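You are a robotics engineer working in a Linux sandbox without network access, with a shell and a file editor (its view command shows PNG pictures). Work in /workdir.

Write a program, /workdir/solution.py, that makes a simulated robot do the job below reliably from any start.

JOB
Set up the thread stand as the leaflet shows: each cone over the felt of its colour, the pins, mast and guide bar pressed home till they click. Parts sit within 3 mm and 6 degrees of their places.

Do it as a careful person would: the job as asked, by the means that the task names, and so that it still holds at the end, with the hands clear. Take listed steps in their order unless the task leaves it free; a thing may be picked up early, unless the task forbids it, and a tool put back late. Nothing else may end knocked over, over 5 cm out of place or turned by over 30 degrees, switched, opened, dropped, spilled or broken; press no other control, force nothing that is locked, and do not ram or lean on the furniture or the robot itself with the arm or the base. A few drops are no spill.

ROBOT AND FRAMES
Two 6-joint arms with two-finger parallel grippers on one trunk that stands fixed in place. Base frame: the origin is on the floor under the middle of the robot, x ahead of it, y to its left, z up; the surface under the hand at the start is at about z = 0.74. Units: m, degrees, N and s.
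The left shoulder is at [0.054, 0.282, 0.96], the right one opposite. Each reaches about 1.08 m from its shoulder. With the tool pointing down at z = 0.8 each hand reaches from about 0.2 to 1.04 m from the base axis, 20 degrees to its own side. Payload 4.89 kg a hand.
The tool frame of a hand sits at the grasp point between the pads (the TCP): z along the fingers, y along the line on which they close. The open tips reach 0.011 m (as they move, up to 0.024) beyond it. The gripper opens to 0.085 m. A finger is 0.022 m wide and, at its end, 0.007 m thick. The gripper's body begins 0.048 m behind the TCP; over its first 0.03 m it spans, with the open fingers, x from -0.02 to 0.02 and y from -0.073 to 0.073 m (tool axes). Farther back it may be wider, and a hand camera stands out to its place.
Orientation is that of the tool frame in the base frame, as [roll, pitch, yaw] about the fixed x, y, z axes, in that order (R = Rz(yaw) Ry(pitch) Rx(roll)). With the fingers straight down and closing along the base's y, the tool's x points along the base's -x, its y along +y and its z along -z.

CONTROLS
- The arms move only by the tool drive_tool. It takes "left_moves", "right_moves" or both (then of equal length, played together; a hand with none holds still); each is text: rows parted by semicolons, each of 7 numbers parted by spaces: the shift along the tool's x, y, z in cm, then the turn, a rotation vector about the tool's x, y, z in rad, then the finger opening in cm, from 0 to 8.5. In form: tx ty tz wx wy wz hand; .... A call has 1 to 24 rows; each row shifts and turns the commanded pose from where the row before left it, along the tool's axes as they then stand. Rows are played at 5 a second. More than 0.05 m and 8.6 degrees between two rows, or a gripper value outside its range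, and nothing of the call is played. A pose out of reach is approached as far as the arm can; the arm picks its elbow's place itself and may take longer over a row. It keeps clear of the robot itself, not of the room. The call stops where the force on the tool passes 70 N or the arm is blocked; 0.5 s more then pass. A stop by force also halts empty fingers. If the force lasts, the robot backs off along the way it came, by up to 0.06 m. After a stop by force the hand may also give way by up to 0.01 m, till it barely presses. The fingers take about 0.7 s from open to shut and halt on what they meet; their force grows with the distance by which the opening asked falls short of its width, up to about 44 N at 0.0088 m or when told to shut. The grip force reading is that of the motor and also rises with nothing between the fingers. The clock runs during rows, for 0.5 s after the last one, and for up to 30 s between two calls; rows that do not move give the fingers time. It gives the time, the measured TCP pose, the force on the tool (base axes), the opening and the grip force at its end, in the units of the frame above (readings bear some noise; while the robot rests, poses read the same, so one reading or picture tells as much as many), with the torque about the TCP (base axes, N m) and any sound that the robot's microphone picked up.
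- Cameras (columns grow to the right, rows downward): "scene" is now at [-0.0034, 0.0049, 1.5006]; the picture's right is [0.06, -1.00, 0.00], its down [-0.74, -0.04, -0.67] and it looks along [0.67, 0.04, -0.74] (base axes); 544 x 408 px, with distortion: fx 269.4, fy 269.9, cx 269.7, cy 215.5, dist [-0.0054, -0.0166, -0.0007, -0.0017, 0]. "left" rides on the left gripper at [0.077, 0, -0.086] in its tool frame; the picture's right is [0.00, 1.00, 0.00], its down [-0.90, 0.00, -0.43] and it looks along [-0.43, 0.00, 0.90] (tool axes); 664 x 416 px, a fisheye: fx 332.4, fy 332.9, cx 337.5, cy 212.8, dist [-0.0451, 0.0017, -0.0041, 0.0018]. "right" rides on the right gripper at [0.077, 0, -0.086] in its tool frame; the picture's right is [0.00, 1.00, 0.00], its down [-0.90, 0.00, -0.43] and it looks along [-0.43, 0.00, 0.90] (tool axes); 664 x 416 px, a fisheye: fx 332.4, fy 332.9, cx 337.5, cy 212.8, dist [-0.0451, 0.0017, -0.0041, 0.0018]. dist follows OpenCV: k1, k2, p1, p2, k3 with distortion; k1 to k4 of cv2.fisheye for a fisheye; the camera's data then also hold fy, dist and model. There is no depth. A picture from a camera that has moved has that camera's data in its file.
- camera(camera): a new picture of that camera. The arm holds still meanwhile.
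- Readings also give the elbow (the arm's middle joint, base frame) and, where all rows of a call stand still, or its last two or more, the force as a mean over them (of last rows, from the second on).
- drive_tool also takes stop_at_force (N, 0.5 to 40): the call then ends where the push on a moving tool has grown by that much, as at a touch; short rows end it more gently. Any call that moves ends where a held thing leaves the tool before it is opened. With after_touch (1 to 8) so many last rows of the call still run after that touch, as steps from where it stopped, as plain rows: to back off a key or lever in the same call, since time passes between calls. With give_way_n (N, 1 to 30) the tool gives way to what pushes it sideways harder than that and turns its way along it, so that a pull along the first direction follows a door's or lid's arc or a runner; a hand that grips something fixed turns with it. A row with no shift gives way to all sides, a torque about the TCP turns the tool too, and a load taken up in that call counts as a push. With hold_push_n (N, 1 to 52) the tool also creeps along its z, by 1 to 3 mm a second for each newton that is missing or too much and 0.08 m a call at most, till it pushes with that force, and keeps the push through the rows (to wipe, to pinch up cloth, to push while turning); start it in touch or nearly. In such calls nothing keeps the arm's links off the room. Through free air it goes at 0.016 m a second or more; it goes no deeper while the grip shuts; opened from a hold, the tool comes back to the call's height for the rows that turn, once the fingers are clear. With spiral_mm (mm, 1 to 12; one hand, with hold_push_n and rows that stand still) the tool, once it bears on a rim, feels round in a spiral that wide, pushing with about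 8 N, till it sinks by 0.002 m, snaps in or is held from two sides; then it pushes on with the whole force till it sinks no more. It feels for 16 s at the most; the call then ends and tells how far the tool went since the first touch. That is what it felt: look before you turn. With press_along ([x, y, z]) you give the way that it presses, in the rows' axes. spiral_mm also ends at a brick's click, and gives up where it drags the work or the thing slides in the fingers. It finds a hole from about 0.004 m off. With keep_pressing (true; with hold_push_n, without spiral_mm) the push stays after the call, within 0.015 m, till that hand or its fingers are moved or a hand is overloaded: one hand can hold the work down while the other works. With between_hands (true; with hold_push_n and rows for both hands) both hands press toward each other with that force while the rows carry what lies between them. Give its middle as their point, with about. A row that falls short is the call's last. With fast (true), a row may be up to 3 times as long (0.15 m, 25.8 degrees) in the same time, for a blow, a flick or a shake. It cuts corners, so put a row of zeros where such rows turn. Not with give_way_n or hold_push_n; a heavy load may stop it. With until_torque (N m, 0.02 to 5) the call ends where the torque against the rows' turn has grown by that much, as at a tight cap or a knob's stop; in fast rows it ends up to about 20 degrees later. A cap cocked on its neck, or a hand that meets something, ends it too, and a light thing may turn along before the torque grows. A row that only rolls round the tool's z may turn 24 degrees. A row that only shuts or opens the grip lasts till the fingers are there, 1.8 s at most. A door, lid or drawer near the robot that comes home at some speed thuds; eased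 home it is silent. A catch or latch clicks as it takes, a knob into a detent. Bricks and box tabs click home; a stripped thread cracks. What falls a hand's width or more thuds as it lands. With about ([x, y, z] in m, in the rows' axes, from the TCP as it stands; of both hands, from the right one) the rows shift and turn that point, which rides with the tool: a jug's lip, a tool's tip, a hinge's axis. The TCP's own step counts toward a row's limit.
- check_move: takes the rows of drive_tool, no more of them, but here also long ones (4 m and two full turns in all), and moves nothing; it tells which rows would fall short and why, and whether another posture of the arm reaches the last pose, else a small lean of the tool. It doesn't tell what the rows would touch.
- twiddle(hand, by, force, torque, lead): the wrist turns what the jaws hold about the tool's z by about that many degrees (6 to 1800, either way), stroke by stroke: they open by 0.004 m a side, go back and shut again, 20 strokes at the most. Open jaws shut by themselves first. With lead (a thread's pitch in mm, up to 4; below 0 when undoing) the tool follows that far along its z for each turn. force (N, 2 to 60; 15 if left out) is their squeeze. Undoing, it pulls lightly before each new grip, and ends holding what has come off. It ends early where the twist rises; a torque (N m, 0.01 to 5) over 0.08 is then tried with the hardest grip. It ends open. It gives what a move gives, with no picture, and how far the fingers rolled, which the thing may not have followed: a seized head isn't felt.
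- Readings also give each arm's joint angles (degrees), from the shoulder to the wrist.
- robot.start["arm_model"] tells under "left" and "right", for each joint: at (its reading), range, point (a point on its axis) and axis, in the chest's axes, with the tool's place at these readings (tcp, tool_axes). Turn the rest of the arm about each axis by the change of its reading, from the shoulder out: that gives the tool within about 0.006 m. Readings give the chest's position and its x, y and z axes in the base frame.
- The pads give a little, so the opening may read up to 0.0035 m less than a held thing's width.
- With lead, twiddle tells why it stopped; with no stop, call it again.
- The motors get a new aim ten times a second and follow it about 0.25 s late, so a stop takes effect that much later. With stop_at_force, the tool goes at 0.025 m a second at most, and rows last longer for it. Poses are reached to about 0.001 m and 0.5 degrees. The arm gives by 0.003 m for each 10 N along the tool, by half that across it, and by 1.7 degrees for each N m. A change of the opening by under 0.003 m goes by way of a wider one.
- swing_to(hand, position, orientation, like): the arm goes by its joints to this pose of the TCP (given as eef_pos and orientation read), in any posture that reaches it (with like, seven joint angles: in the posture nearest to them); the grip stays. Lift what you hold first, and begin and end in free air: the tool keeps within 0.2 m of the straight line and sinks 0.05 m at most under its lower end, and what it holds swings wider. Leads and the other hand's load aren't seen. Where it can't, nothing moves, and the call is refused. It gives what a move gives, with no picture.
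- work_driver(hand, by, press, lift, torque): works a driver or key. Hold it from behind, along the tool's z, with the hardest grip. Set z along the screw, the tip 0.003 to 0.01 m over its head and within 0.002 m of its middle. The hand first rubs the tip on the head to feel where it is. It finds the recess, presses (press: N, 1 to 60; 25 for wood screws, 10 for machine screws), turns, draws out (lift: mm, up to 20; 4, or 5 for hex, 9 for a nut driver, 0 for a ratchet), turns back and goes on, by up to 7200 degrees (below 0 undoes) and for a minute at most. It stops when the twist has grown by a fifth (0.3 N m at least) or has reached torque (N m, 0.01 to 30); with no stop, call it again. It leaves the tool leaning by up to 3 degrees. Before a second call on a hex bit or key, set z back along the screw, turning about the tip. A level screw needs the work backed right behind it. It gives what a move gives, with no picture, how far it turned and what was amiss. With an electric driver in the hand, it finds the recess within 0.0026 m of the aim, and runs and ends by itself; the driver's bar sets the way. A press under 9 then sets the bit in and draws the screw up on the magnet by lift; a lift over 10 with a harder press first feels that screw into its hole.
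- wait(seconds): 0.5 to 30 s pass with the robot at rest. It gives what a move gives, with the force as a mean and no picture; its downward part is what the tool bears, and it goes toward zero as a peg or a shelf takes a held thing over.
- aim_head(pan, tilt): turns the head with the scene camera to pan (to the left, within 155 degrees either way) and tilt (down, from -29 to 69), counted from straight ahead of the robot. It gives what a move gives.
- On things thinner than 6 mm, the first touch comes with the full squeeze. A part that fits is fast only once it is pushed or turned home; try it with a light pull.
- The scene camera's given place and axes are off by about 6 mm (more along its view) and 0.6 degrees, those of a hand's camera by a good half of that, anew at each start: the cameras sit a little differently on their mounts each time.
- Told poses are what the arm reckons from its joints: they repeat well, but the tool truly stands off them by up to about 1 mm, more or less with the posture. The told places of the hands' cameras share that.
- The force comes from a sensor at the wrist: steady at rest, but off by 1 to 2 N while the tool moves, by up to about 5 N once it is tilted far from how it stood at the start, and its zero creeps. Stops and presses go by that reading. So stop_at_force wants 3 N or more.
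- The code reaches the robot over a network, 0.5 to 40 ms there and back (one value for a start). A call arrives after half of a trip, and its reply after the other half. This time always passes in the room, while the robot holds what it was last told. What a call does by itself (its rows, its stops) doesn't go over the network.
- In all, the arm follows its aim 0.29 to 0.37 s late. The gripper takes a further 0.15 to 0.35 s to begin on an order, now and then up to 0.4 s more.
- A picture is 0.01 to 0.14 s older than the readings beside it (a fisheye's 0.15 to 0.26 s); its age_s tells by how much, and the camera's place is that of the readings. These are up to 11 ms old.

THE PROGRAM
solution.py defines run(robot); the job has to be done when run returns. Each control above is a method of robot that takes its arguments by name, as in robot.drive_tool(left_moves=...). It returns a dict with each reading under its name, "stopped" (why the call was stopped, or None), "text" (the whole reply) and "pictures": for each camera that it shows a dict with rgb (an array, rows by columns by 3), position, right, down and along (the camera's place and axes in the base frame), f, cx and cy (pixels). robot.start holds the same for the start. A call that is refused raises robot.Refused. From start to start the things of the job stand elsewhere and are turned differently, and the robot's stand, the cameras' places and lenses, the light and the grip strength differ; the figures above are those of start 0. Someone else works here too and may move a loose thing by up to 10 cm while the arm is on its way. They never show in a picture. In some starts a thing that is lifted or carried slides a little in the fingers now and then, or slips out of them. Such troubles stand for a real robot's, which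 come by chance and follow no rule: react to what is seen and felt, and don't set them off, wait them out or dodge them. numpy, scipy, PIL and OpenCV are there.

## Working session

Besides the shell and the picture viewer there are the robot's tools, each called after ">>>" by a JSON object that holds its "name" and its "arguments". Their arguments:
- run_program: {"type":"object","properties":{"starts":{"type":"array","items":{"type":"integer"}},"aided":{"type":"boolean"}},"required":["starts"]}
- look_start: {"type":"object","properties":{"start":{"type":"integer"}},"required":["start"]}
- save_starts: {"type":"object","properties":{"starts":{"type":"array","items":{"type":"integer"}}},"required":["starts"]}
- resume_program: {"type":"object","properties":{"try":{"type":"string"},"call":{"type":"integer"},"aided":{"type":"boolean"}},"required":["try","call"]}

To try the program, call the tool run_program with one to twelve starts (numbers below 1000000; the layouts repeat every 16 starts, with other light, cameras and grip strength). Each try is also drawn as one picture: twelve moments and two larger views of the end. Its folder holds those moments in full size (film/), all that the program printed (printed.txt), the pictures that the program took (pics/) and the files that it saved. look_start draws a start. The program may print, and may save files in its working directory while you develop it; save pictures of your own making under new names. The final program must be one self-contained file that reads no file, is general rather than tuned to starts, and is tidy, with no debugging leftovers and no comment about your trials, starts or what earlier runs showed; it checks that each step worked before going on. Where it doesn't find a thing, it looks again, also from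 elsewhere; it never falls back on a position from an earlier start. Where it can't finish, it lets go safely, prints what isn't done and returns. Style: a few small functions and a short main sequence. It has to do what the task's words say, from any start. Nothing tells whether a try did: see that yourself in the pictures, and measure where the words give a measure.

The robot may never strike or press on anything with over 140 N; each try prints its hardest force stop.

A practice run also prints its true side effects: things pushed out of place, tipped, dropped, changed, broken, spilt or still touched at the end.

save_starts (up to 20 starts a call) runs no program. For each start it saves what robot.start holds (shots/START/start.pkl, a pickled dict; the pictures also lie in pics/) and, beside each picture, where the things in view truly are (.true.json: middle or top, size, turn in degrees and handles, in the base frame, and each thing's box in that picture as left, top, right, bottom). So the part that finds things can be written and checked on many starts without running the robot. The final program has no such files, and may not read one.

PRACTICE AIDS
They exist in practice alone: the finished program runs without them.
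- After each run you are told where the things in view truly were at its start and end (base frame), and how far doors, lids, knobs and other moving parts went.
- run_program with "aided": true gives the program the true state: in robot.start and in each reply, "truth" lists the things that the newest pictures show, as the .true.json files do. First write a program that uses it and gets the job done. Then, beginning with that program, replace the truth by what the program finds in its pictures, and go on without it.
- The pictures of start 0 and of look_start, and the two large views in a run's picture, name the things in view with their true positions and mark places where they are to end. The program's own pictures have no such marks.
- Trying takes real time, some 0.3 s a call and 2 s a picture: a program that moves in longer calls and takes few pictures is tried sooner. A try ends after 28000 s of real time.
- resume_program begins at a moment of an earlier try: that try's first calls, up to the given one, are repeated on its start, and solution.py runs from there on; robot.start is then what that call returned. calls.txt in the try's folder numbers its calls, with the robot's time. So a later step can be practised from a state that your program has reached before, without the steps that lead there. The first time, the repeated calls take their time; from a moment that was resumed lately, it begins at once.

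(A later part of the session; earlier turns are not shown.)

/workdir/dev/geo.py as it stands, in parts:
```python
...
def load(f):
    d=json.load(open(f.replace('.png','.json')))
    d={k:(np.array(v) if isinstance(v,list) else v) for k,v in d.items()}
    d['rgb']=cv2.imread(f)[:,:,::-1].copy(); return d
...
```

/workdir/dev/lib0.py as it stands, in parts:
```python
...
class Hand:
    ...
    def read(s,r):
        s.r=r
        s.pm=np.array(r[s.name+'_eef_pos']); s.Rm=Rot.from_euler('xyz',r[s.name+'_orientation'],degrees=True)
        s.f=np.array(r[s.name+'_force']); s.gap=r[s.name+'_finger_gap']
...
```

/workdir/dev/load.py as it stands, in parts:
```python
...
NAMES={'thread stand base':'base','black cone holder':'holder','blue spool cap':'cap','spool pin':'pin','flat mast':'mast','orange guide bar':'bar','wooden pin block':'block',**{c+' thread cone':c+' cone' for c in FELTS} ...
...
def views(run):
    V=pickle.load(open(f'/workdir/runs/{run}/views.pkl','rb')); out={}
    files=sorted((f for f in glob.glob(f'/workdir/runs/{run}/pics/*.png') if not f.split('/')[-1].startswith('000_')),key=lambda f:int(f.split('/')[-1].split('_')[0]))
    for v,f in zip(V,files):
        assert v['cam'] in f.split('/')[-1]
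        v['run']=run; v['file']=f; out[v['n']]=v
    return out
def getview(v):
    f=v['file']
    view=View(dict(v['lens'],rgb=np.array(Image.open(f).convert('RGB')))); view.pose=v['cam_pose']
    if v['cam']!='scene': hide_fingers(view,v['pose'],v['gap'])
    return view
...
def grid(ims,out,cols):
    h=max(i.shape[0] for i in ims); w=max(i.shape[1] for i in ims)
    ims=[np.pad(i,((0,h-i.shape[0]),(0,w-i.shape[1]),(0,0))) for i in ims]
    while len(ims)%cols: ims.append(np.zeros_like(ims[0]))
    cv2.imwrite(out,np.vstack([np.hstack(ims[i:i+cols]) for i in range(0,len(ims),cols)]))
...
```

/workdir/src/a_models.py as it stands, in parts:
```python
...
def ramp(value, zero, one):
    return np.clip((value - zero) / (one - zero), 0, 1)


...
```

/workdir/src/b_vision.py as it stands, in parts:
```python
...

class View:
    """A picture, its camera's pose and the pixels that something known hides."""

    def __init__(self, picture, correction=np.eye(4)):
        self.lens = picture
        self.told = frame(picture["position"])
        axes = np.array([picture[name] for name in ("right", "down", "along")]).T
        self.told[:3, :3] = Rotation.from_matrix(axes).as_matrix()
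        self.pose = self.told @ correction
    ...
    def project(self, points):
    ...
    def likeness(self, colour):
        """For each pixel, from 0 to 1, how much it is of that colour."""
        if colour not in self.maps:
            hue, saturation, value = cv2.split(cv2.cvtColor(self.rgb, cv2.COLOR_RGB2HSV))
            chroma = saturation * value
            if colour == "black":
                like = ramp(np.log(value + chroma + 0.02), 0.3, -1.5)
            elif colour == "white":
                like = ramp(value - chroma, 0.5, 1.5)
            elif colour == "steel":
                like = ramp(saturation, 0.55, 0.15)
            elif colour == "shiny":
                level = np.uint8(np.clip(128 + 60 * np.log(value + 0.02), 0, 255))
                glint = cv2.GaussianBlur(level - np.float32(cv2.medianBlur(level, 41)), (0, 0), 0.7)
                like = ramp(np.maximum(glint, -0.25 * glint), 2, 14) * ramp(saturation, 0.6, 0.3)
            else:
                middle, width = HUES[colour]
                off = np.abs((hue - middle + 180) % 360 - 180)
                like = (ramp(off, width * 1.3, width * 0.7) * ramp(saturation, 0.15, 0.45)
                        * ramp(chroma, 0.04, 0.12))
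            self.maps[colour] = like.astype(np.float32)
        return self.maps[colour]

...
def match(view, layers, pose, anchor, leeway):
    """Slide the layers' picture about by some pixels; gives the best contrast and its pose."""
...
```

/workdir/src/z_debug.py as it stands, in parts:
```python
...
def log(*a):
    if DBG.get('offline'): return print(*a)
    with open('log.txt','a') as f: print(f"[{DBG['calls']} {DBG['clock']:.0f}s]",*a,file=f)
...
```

```bash
cd /workdir && for s in 8 9 10 11 12 13; do echo "--- $s"; grep -E "=====|RESULT|turnover|TROUBLE|shut|study" runs/008_start$s/log.txt | sed -E 's/ F \[.*//; s/\[([0-9]+) [0-9]+s\]/\1/; s/ yaw [-0-9.]+//; s/\[ ?0\.[0-9]+ .*\] -?[0-9.]+ err/err/' | awk '/study/{n++; if(n>4)next} /=====/{n=0;t=0} /turnover|TROUBLE|shut/{t++; if(t>8)next} {print}' | cut -c1-110; done | head -230
```

```text
--- 8
34 ===== bar
41 shut bar gap 0.018
52 study 0.02 tilt 1 bar 0.03 err [-15.1  64.5 -23.8] tilt 180
60 study 0.87 tilt 180 bar 0.85 err [-0.7  0.6 -0.1] tilt 180
60 turnover bar: left cost 5.9 tilt 180->110 leans 24 46 rolls -13 -62 [0.5178 0.4497 0.7747]
66 shut bar gap 0.0068
68 TROUBLE the fingers did not get the bar
74 study 0.86 tilt 180 bar 0.80 err [-0.7  0.7  1. ] tilt 180
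74 turnover bar: left cost 6.0 tilt 180->110 leans 24 46 rolls -14 -62 [0.5177 0.4498 0.7747]
80 shut bar gap 0.0
82 TROUBLE the fingers did not get the bar
88 study 0.85 tilt 180 bar 0.78 err [-0.4  0.8 -0.2] tilt 180
88 turnover bar: left cost 5.9 tilt 180->110 leans 24 46 rolls -15 -62 [0.5178 0.4497 0.7747]
142 RESULT bar False
142 ===== holder
151 shut holder gap 0.0268
162 study 0.15 tilt 101 holder 0.18 err [-123.3  -57.5  -30.2] tilt 0
170 study 0.55 tilt 180 holder 1.00 err [  0.3   0.6 -31.7] tilt 0
170 turnover holder: left cost 0.6 tilt 180->113 leans 10 58 rolls -10 7 [0.6151 0.46   0.7762]
176 shut holder gap 0.0268
178 TROUBLE the fingers did not get the holder
184 study 0.54 tilt 179 holder 1.00 err [ -0.9   0.8 -31. ] tilt 0
184 turnover holder: left cost 0.6 tilt 179->112 leans 10 57 rolls -11 7 [0.4944 0.42   0.7763]
190 shut holder gap 0.0268
192 TROUBLE the fingers did not get the holder
198 study 0.55 tilt 180 holder 1.00 err [ -0.2   0.6 -31.1] tilt 0
198 turnover holder: left cost 0.6 tilt 180->112 leans 10 58 rolls -10 7 [0.6147 0.46   0.776 ]
336 RESULT holder False
336 ===== red cone
342 shut red cone gap 0.0448
353 study 0.01 tilt 97 red cone 0.05 err [-65.4 -12.4  48.5] tilt 94
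361 study 0.81 tilt 94 red cone 0.92 err [-0.8  0.7 -0.1] tilt 94
361 turnover red cone: left cost 2.8 tilt 94->0 leans 50 44 rolls -7 -12 [0.5702 0.4543 0.7866]
367 shut red cone gap 0.044
379 study 0.42 tilt 86 red cone 0.22 err [-8.7 -6.   1.7] tilt 94
387 study 0.75 tilt 94 red cone 0.85 err [-1.   0.7 -0.1] tilt 94
387 turnover red cone: left cost 2.8 tilt 94->0 leans 50 44 rolls -5 -12 [0.5701 0.4543 0.7866]
393 shut red cone gap 0.0468
413 turnover red cone: left cost 2.8 tilt 94->0 leans 50 44 rolls -6 -12 [0.5702 0.4543 0.7866]
419 shut red cone gap 0.0436
439 turnover red cone: left cost 2.8 tilt 94->0 leans 50 44 rolls -4 -12 [0.5702 0.4543 0.7866]
503 RESULT red cone False
503 ===== cap
509 shut cap gap 0.018
520 study 0.90 tilt 120 cap 0.87 err [-0.4  0.6 -0.7] tilt 120
520 turnover cap: left cost 9.2 tilt 120->20 leans 60 40 rolls -8 -12 [0.5675 0.4528 0.7667]
525 shut cap gap 0.0584
527 TROUBLE the fingers did not get the cap
533 study 0.87 tilt 121 cap 0.85 err [-0.6  0.8 -1.2] tilt 120
533 turnover cap: left cost 9.3 tilt 121->20 leans 40 61 rolls 165 -6 [0.4779 0.14   0.7629]
543 study 0.88 tilt 121 cap 0.84 err [-0.9  0.5 -0.9] tilt 120
543 turnover cap: left cost 8.5 tilt 121->20 leans 60 41 rolls -8 -12 [0.5673 0.4526 0.7667]
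548 shut cap gap 0.0584
550 TROUBLE the fingers did not get the cap
556 study 0.84 tilt 121 cap 0.79 err [-1.   0.5 -0.6] tilt 120
586 RESULT cap False
586 ===== pin
598 shut pin gap 0.0076
609 study 0.30 tilt 96 pin 0.29 err [-5.7 -2.8  0.1] tilt 98
622 study 0.54 tilt 89 pin 0.59 err [ 127.8 -420.6  -58.7] tilt 0
622 TROUBLE no hand can get at the pin
628 study 0.70 tilt 93 pin 0.76 err [ 125.5 -371.7  -54.7] tilt 0
628 TROUBLE no hand can get at the pin
628 RESULT pin False
--- 9
34 ===== cap
41 shut cap gap 0.0165
52 study 0.94 tilt 179 cap 1.00 err [  0.    1.4 -10.6] tilt 0
52 turnover cap: right cost 0.3 tilt 179->124 leans 0 56 rolls 15 -5 [ 0.5238 -0.38    0.7692]
58 shut cap gap 0.0177
60 TROUBLE the fingers did not get the cap
66 study 0.94 tilt 1 cap 1.00 err [0.1 1.5 0.1] tilt 0
66 RESULT cap True
66 ===== green cone
72 shut green cone gap 0.0456
84 study 0.08 tilt 93 green cone 0.11 err [-44.7  -6.5  27.8] tilt 94
92 study 0.81 tilt 94 green cone 0.94 err [-0.9  1.8 -0.1] tilt 94
92 turnover green cone: left cost 2.8 tilt 94->0 leans 50 44 rolls -14 2 [0.5688 0.3    0.7867]
98 shut green cone gap 0.0441
110 study 0.79 tilt 0 green cone 0.95 err [-0.7  2.3  0. ] tilt 0
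110 RESULT green cone True
110 ===== holder
118 shut holder gap 0.0267
130 study 0.60 tilt 1 holder 0.98 err [-1.2  1.4  0.1] tilt 0
130 RESULT holder True
130 ===== bar
138 shut bar gap 0.018
149 study 0.85 tilt 88 bar 0.86 err [1.4 1.2 0.6] tilt 90
149 turnover bar: left cost 9.9 tilt 88->20 leans 24 44 rolls -16 -2 [0.7    0.4414 0.7747]
157 shut bar gap 0.018
169 study 0.80 tilt 90 bar 0.83 err [-0.4  1.6  0.2] tilt 90
169 turnover bar: left cost 6.4 tilt 90->20 leans 24 46 rolls 31 -2 [0.7    0.4406 0.7747]
175 shut bar gap 0.018
187 study 0.81 tilt 90 bar 0.83 err [0.4 2.1 0.9] tilt 90
187 turnover bar: left cost 6.4 tilt 90->20 leans 24 46 rolls 28 -2 [0.7    0.4406 0.7747]
193 shut bar gap 0.018
205 study 0.80 tilt 90 bar 0.79 err [-0.1  1.5  0.4] tilt 90
205 turnover bar: left cost 6.4 tilt 90->20 leans 24 46 rolls 28 -2 [0.7    0.4406 0.7747]
253 RESULT bar False
253 ===== mast
259 shut mast gap 0.0159
270 study 0.23 tilt 82 mast 0.21 err [-24.7  49.2  35.6] tilt 91
281 study 0.34 tilt 95 mast 0.56 err [1.  2.2 3.1] tilt 91
290 study 0.34 tilt 86 mast 0.52 err [1.  2.5 2. ] tilt 91
301 study 0.34 tilt 85 mast 0.51 err [1.4 2.2 1.5] tilt 91
324 RESULT mast False
--- 10
34 ===== holder
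40 shut holder gap 0.0277
51 study 0.23 tilt 169 holder 0.18 err [-17.3 -30.6  19.5] tilt 0
59 study 0.62 tilt 179 holder 1.00 err [ -1.   -0.1 -31.1] tilt 0
59 turnover holder: right cost 0.6 tilt 179->113 leans 10 57 rolls 14 -5 [ 0.6545 -0.4199  0.7761]
67 shut holder gap 0.0277
69 TROUBLE the fingers did not get the holder
77 study 0.62 tilt 180 holder 1.00 err [ -1.2  -0.5 -30.9] tilt 0
77 turnover holder: right cost 0.6 tilt 180->113 leans 10 58 rolls 13 -5 [ 0.6544 -0.4199  0.776 ]
85 shut holder gap 0.0277
87 TROUBLE the fingers did not get the holder
95 study 0.61 tilt 180 holder 1.00 err [ -0.7  -0.1 -30. ] tilt 0
95 turnover holder: right cost 0.6 tilt 180->112 leans 10 58 rolls 12 -5 [ 0.6537 -0.42    0.7757]
113 RESULT holder True
113 ===== yellow cone
119 shut yellow cone gap 0.0428
130 study 0.80 tilt 0 yellow cone 0.92 err [-1.2 -0.2  0.3] tilt 0
130 RESULT yellow cone True
130 ===== bar
138 shut bar gap 0.0179
149 study 0.03 tilt 92 bar 0.03 err [126.8  62.9  18. ] tilt 0
157 study 0.82 tilt 180 bar 0.92 err [-0.2 -0.5 -0.5] tilt 0
157 turnover bar: right cost 6.1 tilt 180->110 leans 24 46 rolls -9 -82 [ 0.6381 -0.4305  0.7747]
163 shut bar gap 0.0
165 TROUBLE the fingers did not get the bar
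171 study 0.82 tilt 180 bar 0.89 err [-0.5 -0.3  0.3] tilt 0
171 turnover bar: right cost 6.1 tilt 180->110 leans 24 46 rolls -10 -82 [ 0.6376 -0.4302  0.7747]
177 shut bar gap 0.0
179 TROUBLE the fingers did not get the bar
185 study 0.82 tilt 180 bar 0.91 err [-0.7 -0.6 -0.2] tilt 0
185 turnover bar: right cost 6.0 tilt 180->110 leans 24 46 rolls -7 -82 [ 0.6378 -0.4303  0.7747]
294 RESULT bar False
294 ===== cap
300 shut cap gap 0.0176
311 study 0.95 tilt 121 cap 0.98 err [-0.8 -0.3  0.5] tilt 120
311 turnover cap: right cost 6.7 tilt 121->20 leans 40 61 rolls -77 -5 [ 0.6376 -0.42    0.7629]
318 shut cap gap 0.0297
331 study 0.94 tilt 179 cap 1.00 err [ -0.3  -0.3 -11.1] tilt 0
331 turnover cap: right cost 0.4 tilt 179->124 leans 0 56 rolls 17 -5 [ 0.6443 -0.42    0.7694]
337 shut cap gap 0.0176
339 TROUBLE the fingers did not get the cap
345 study 0.94 tilt 1 cap 1.00 err [-0.4  0.1  0.1] tilt 0
345 RESULT cap True
345 ===== pin
352 shut pin gap 0.0081
363 study 0.04 tilt 91 pin 0.11 err [-41.4  77.5 -12.1] tilt 95
375 study 0.22 tilt 91 pin 0.23 err [  77.4 -293.5    6.6] tilt 95
381 study 0.10 tilt 92 pin 0.14 err [-233.5 -344.6   50.1] tilt 95
392 study 0.14 tilt 4 pin 0.16 err [  38.9 -457.6   85.1] tilt 95
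441 RESULT pin False
--- 11
46 study -0.00 tilt 124 cap 0.94 err [-1.1 -1.7 -2.3] tilt 0
52 study 0.00 tilt 123 cap 0.00 err [-14.5   4.2   2.8] tilt 0
63 study 0.01 tilt 123 cap 0.89 err [-1.6 -1.6 -1.2] tilt 0
77 study 0.00 tilt 123 cap 0.00 err [-27.   19.2 -65.5] tilt 0
83 ===== yellow cone
89 shut yellow cone gap 0.0459
101 study 0.07 tilt 180 yellow cone 0.00 err [ -4.1 -76.3   2.3] tilt 94
109 study 0.78 tilt 94 yellow cone 0.89 err [ 0.8 -1.5  0.3] tilt 94
109 turnover yellow cone: left cost 3.0 tilt 94->0 leans 50 44 rolls -19 15 [0.7288 0.46   0.7867]
115 shut yellow cone gap 0.0435
127 study 0.80 tilt 0 yellow cone 0.91 err [ 1.1 -1.3  0.6] tilt 0
127 RESULT yellow cone True
127 ===== cap
134 shut cap gap 0.018
145 study 0.93 tilt 1 cap 1.00 err [ 1.7 -0.8 -0. ] tilt 0
145 RESULT cap True
145 ===== bar
153 shut bar gap 0.018
165 study 0.72 tilt 2 bar 0.65 err [ 0.2 -0.3  1.3] tilt 0
165 RESULT bar True
165 ===== holder
172 shut holder gap 0.0269
183 study 0.03 tilt 112 holder 0.00 err [-134.9    8.4   21.2] tilt 0
191 study 0.40 tilt 121 holder 0.40 err [16.2 -3.9 -1.4] tilt 112
201 study 0.04 tilt 180 holder 0.05 err [-376.6 -146.    31.5] tilt 0
211 study 0.38 tilt 101 holder 0.37 err [15.   7.9  7.4] tilt 112
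277 TROUBLE the holder is nowhere to be seen
379 TROUBLE the holder is nowhere to be seen
482 TROUBLE the holder is nowhere to be seen
585 TROUBLE the holder is nowhere to be seen
688 TROUBLE the holder is nowhere to be seen
790 TROUBLE the holder is nowhere to be seen
790 RESULT holder False
790 ===== mast
796 shut mast gap 0.0163
807 study 0.20 tilt 90 mast 0.23 err [-61.5  42.8   9. ] tilt 91
815 study 0.18 tilt 90 mast 0.40 err [-134.5  184.7   -3.7] tilt 91
822 study 0.15 tilt 94 mast 0.11 err [ 259.5 -189.5    5.5] tilt 91
834 study 0.48 tilt 91 mast 0.44 err [ 4.7  0.9 -4.3] tilt 91
865 TROUBLE the mast is nowhere to be seen
931 TROUBLE the mast is nowhere to be seen
931 RESULT mast False
--- 12
34 ===== pin
40 shut pin gap 0.0081
51 study 0.33 tilt 102 pin 0.40 err [ 2.3 -1.4  0.7] tilt 95
60 study 0.63 tilt 92 pin 0.54 [ 1.0708 -0.1125  0.7129] -178.5 err [ 208.4 -258.   -92.9] tilt 0
72 study 0.08 tilt 94 pin 0.28 err [-363.2 -326.6 -145.9] tilt 0
78 study 0.26 tilt 91 pin 0.48 err [-381.3 -361.9  -87.4] tilt 0
115 TROUBLE no hand can get at the pin
121 TROUBLE no hand can get at the pin
121 RESULT pin False
121 ===== holder
128 shut holder gap 0.0267
139 study 0.49 tilt 122 holder 0.38 err [10.2  0.1 -3.5] tilt 112
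147 study 0.52 tilt 112 holder 0.78 err [-0.8 -1.2  0.3] tilt 112
147 turnover holder: left cost 4.6 tilt 112->10 leans 40 62 rolls 36 2 [0.5967 0.34   0.7616]
153 shut holder gap 0.0447
165 study 0.66 tilt 180 holder 1.00 err [ -0.9  -1.  -31.6] tilt 0
165 turnover holder: left cost 0.6 tilt 180->113 leans 10 58 rolls -26 2 [0.615  0.3401 0.7762]
168 turnover holder: left cost 0.6 tilt 180->113 leans 10 58 rolls -24 2 [0.6148 0.3401 0.7761]
174 shut holder gap 0.0444
186 study 0.56 tilt 112 holder 0.81 err [-1.1 -0.6  0.2] tilt 112
186 turnover holder: left cost 6.2 tilt 112->10 leans 60 42 rolls 0 7 [0.5667 0.34   0.7649]
192 shut holder gap 0.0444
226 RESULT holder False
226 ===== cap
232 shut cap gap 0.0177
243 study 0.89 tilt 177 cap 0.98 err [ -1.2  -0.8 -11. ] tilt 0
243 turnover cap: left cost 0.4 tilt 177->125 leans 0 54 rolls -26 2 [0.5991 0.3397 0.767 ]
249 shut cap gap 0.0315
```

```bash
cd /workdir && cat > dev/cases.py <<'EOF'
import re
def study_cases(runs):
    out=[]
    for run in runs:
        V=views(run); ns=sorted(V)
        for l in open(f'/workdir/runs/{run}/log.txt'):
            m=re.match(r'\[(\d+) \d+s\] study (\S+) tilt (\d+) (.*?) (\d\.\d\d) \[',l)
            if not m: continue
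            n=int(m[1]); kind=m[4]; pair=[V[k] for k in ns if k<=n][-2:]
            T=[o for v in pair for o in v['truth'] if NAMES.get(o['name'])==kind]
            mid=(pair[0]['pose'][:3,3]+pair[1]['pose'][:3,3])/2
            if kind in('pin','mast'): T=[o for o in T if o['tilt']>30]
            o=min(T,key=lambda o:np.linalg.norm((o['centre']-mid)[:2])) if T else None
            d=np.linalg.norm((o['centre']-mid)[:2]) if o else 9
            out.append(dict(run=run,n=n,kind=kind,pair=pair,o=o,d=d,mid=mid))
    return out
def crop(view,pt,size=(400,300),k=1.3,im=None):
    c=view.project(pt); im=view.lens['rgb'][:,:,::-1] if im is None else im
    return cv2.warpAffine(np.ascontiguousarray(im),np.float32([[k,0,size[0]/2-k*c[0]],[0,k,size[1]/2-k*c[1]]]),size,flags=cv2.INTER_CUBIC)
EOF
cat > dev/t.py <<'EOF'
exec(open('/workdir/dev/load.py').read()); exec(open('/workdir/dev/cases.py').read())
C=study_cases([f'008_start{s}' for s in (2,8,9,10,11,12,13)]); ims=[]; seen=set()
for c in C:
    if c['kind'] in('pin','mast') and c['d']<0.12:
        key=(c['run'],c['kind'],c['d']<0.04)
        print(c['run'],c['n'],c['kind'],c['o']['centre'],c['o']['tilt'],round(c['d'],3),'*'*(key not in seen))
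        if key in seen: continue
        seen.add(key)
        for v in c['pair']: ims.append(crop(getview(v),c['o']['centre'],(330,260),1.1))
grid(ims,'/workdir/o.png',6)
EOF
python3 dev/t.py | grep '\*'; grep -B8 -m1 -n -E "left the tool|TROUBLE" runs/005_start2/log.txt | cut -c1-170
```

```text
008_start2 62 pin [0.503, -0.037, 0.758] 107 0.056 *
008_start8 609 pin [0.621, 0.468, 0.79] 98 0.042 *
008_start9 270 mast [0.719, 0.38, 0.746] 91 0.083 *
008_start9 281 mast [0.719, 0.38, 0.746] 91 0.005 *
008_start11 807 mast [0.596, 0.401, 0.75] 91 0.113 *
008_start11 834 mast [0.596, 0.401, 0.75] 91 0.008 *
008_start12 51 pin [0.502, 0.497, 0.748] 95 0.053 *
008_start12 105 pin [0.502, 0.497, 0.748] 95 0.031 *
008_start13 51 mast [0.681, 0.386, 0.746] 91 0.038 *
008_start13 84 mast [0.681, 0.386, 0.746] 91 0.087 *
87-[100 140s] aimed pin gap 0.008 F [ 0.3 -0.5 -0.1] off [-1.2 -2.7 15.2] 
88-[101 141s] lowered pin gap 0.008 F [0.2 0.4 1.3] off [-1.4 -2.6 10.8] 
89-[102 142s] aimed pin gap 0.008 F [ 0.2 -1.  -0.6] off [-0.2 -2.6 15.9] 
90-[103 143s] lowered pin gap 0.008 F [0.4 0.7 1. ] off [-0.4 -2.6 10.8] 
91-[107 146s] aimed pin gap 0.008 F [ 0.3 -0.9 -0.2] off [ 1.9 -2.2 15.4] 
92-[108 148s] lowered pin gap 0.008 F [ 0.8 -0.1  1.3] off [ 2.2 -2.  10.7] 
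93-[109 149s] aimed pin gap 0.008 F [ 1.  -0.6 -0.3] off [ 1.9 -1.2 16.3] 
94-[110 150s] lowered pin gap 0.008 F [ 0.5 -0.7  1.2] off [ 2.1 -1.3 10.8] 
95:[110 150s] TROUBLE pin the pin does not go in
```

View /workdir/o.png

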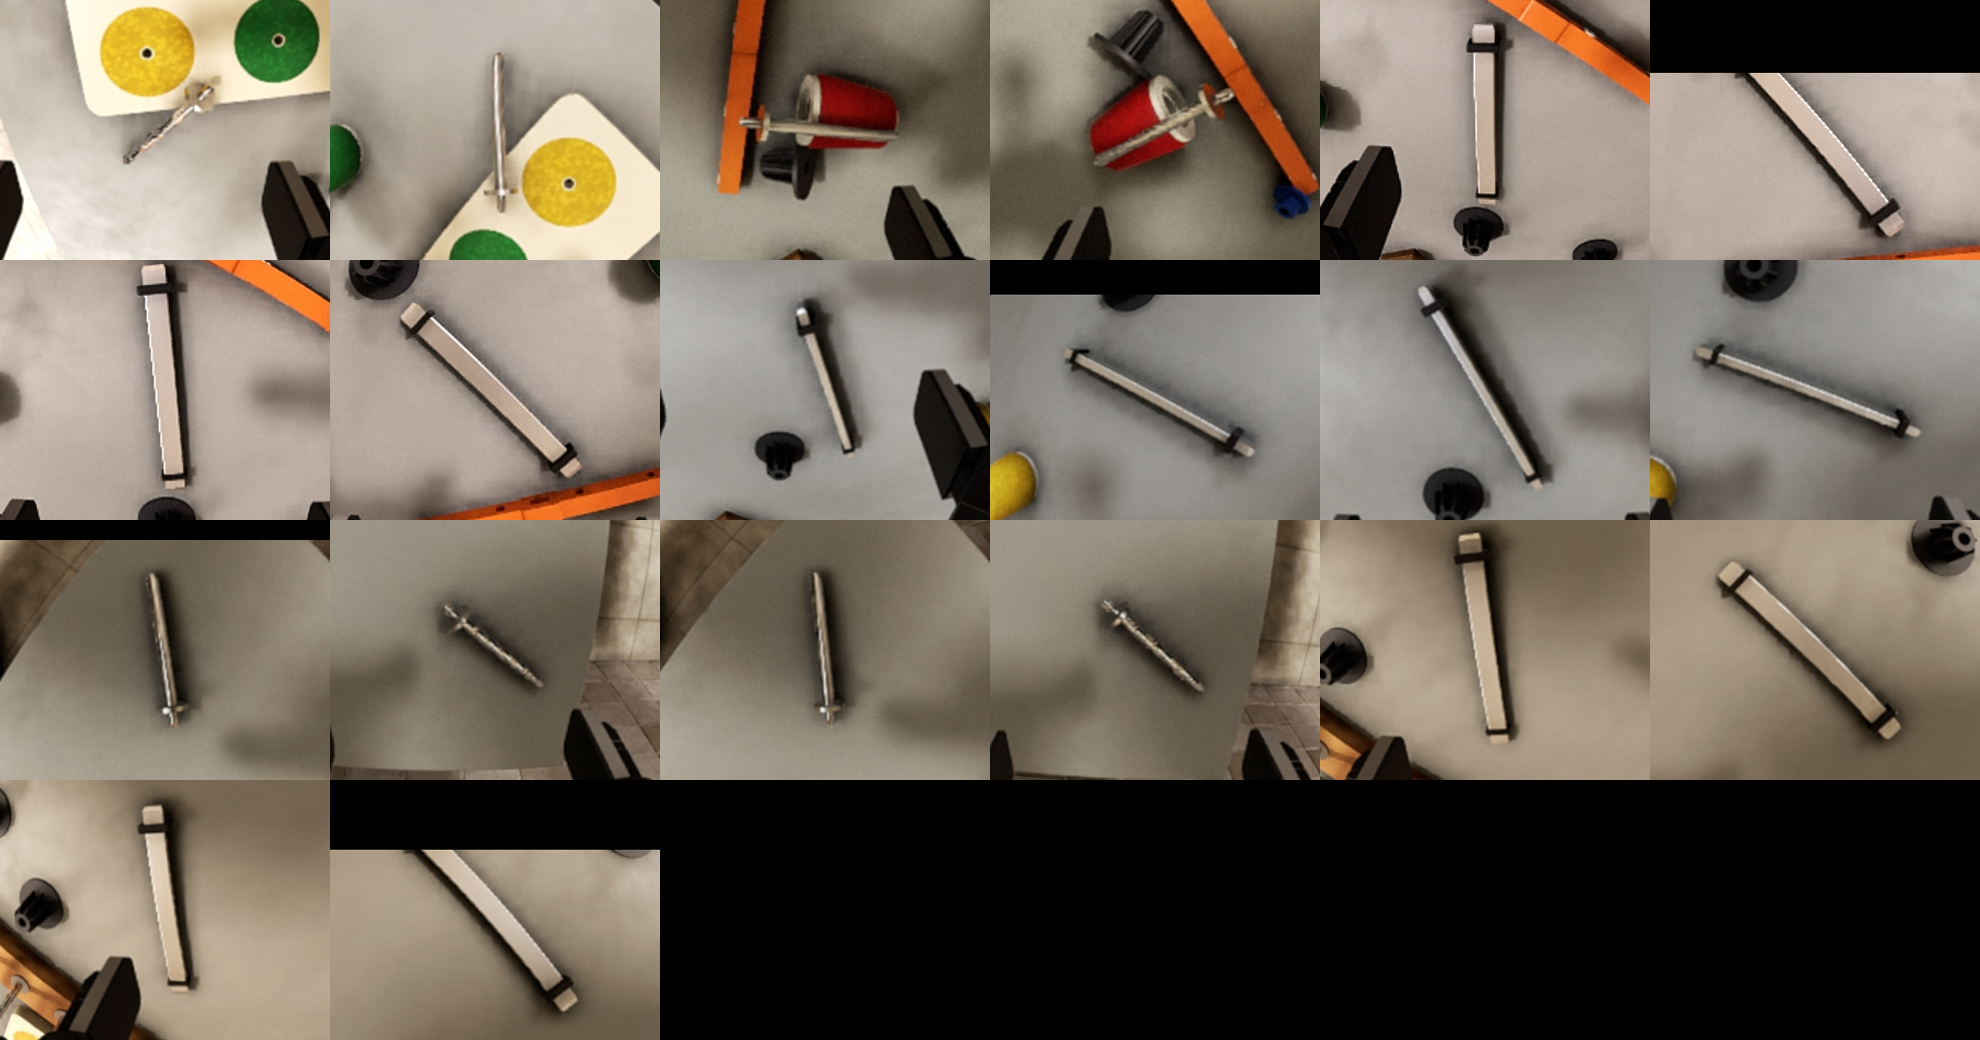

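```bash
cd /workdir && python3 - <<'EOF'
p='/workdir/src/b_vision.py'; s=open(p).read()
a=s.index('''                level = np.uint8('''); b=s.index('''            else:
                middle, width''')
s=s[:a]+'''                edges = np.hypot(*np.gradient(np.log(value + 0.1)))
                like = ramp(edges / (np.median(edges) + 0.004), 2, 5).astype(np.float32)
                like = cv2.erode(cv2.dilate(like, disc(4)), disc(5))
'''+s[b:]
s=s.replace('''class View:''','''def disc(radius):
    return cv2.getStructuringElement(cv2.MORPH_ELLIPSE, (2 * radius + 1,) * 2)


class View:''')
open(p,'w').write(s)
EOF
cat > dev/t.py <<'EOF'
exec(open('/workdir/dev/load.py').read()); exec(open('/workdir/dev/cases.py').read())
ims=[]
for run,ns,kind in (('008_start2',(59,62),'pin'),('008_start12',(48,51),'pin'),('005_start2',(285,136),'pin'),('008_start9',(278,281),'mast'),('008_start11',(831,834),'mast'),('008_start13',(48,51),'mast')):
    V=views(run)
    for n in ns:
        v=V[min(V,key=lambda k:abs(k-n))]; view=getview(v); o=[o for o in v['truth'] if NAMES.get(o['name'])==kind and o['tilt']>30][0]
        ims+=[crop(view,o['centre'],(300,240),1.0),crop(view,o['centre'],(300,240),1.0,cv2.cvtColor(np.uint8(view.likeness('shiny')*255),cv2.COLOR_GRAY2BGR))]
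grid(ims,'/workdir/o.png',6)
EOF
python3 dev/t.py
```

```text
(no output)
```

View /workdir/o.png

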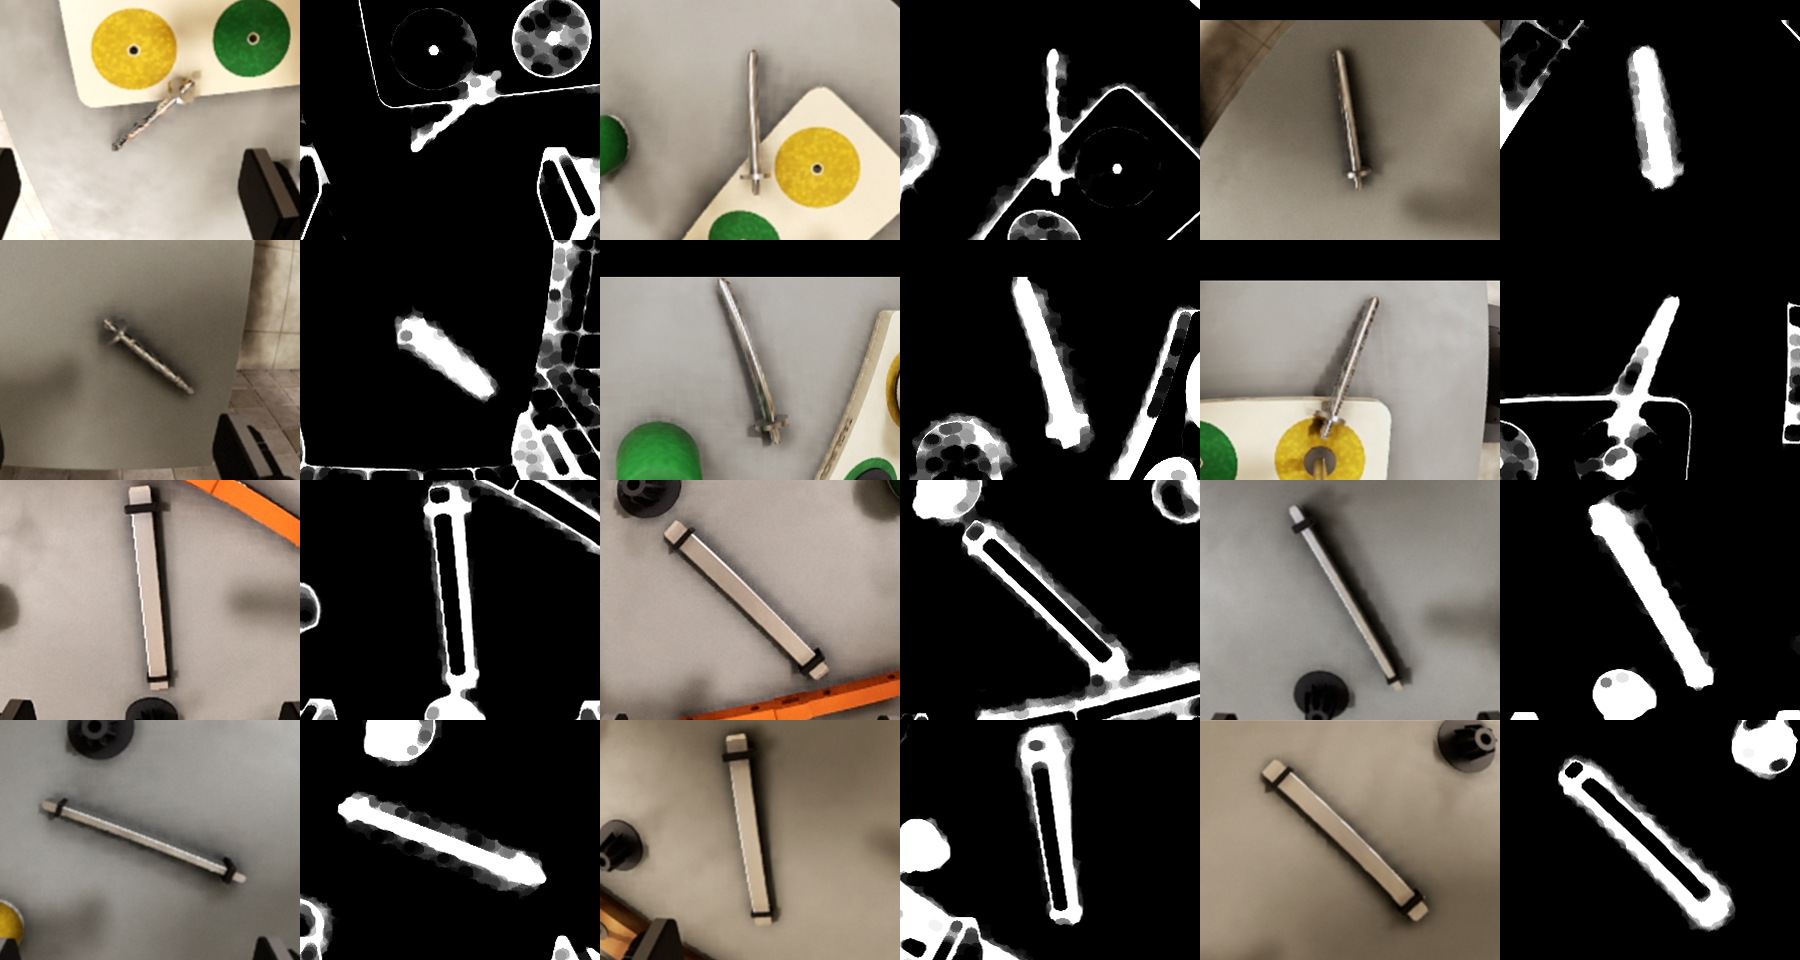

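```bash
cd /workdir && python3 - <<'EOF'
p='/workdir/src/b_vision.py'; s=open(p).read()
a=s.index('''                edges = np.hypot('''); b=s.index('''            else:
                middle, width''')
s=s[:a]+'''                level = np.sqrt(self.rgb.mean(2))
                detail = np.abs(level - cv2.GaussianBlur(level, (0, 0), 1.2))
                like = ramp(detail / (np.median(detail) + 0.002), 2.5, 7).astype(np.float32)
                like = cv2.erode(cv2.dilate(like, disc(4)), disc(5))
'''+s[b:]
open(p,'w').write(s)
EOF
python3 dev/t.py
```

```text
(no output)
```

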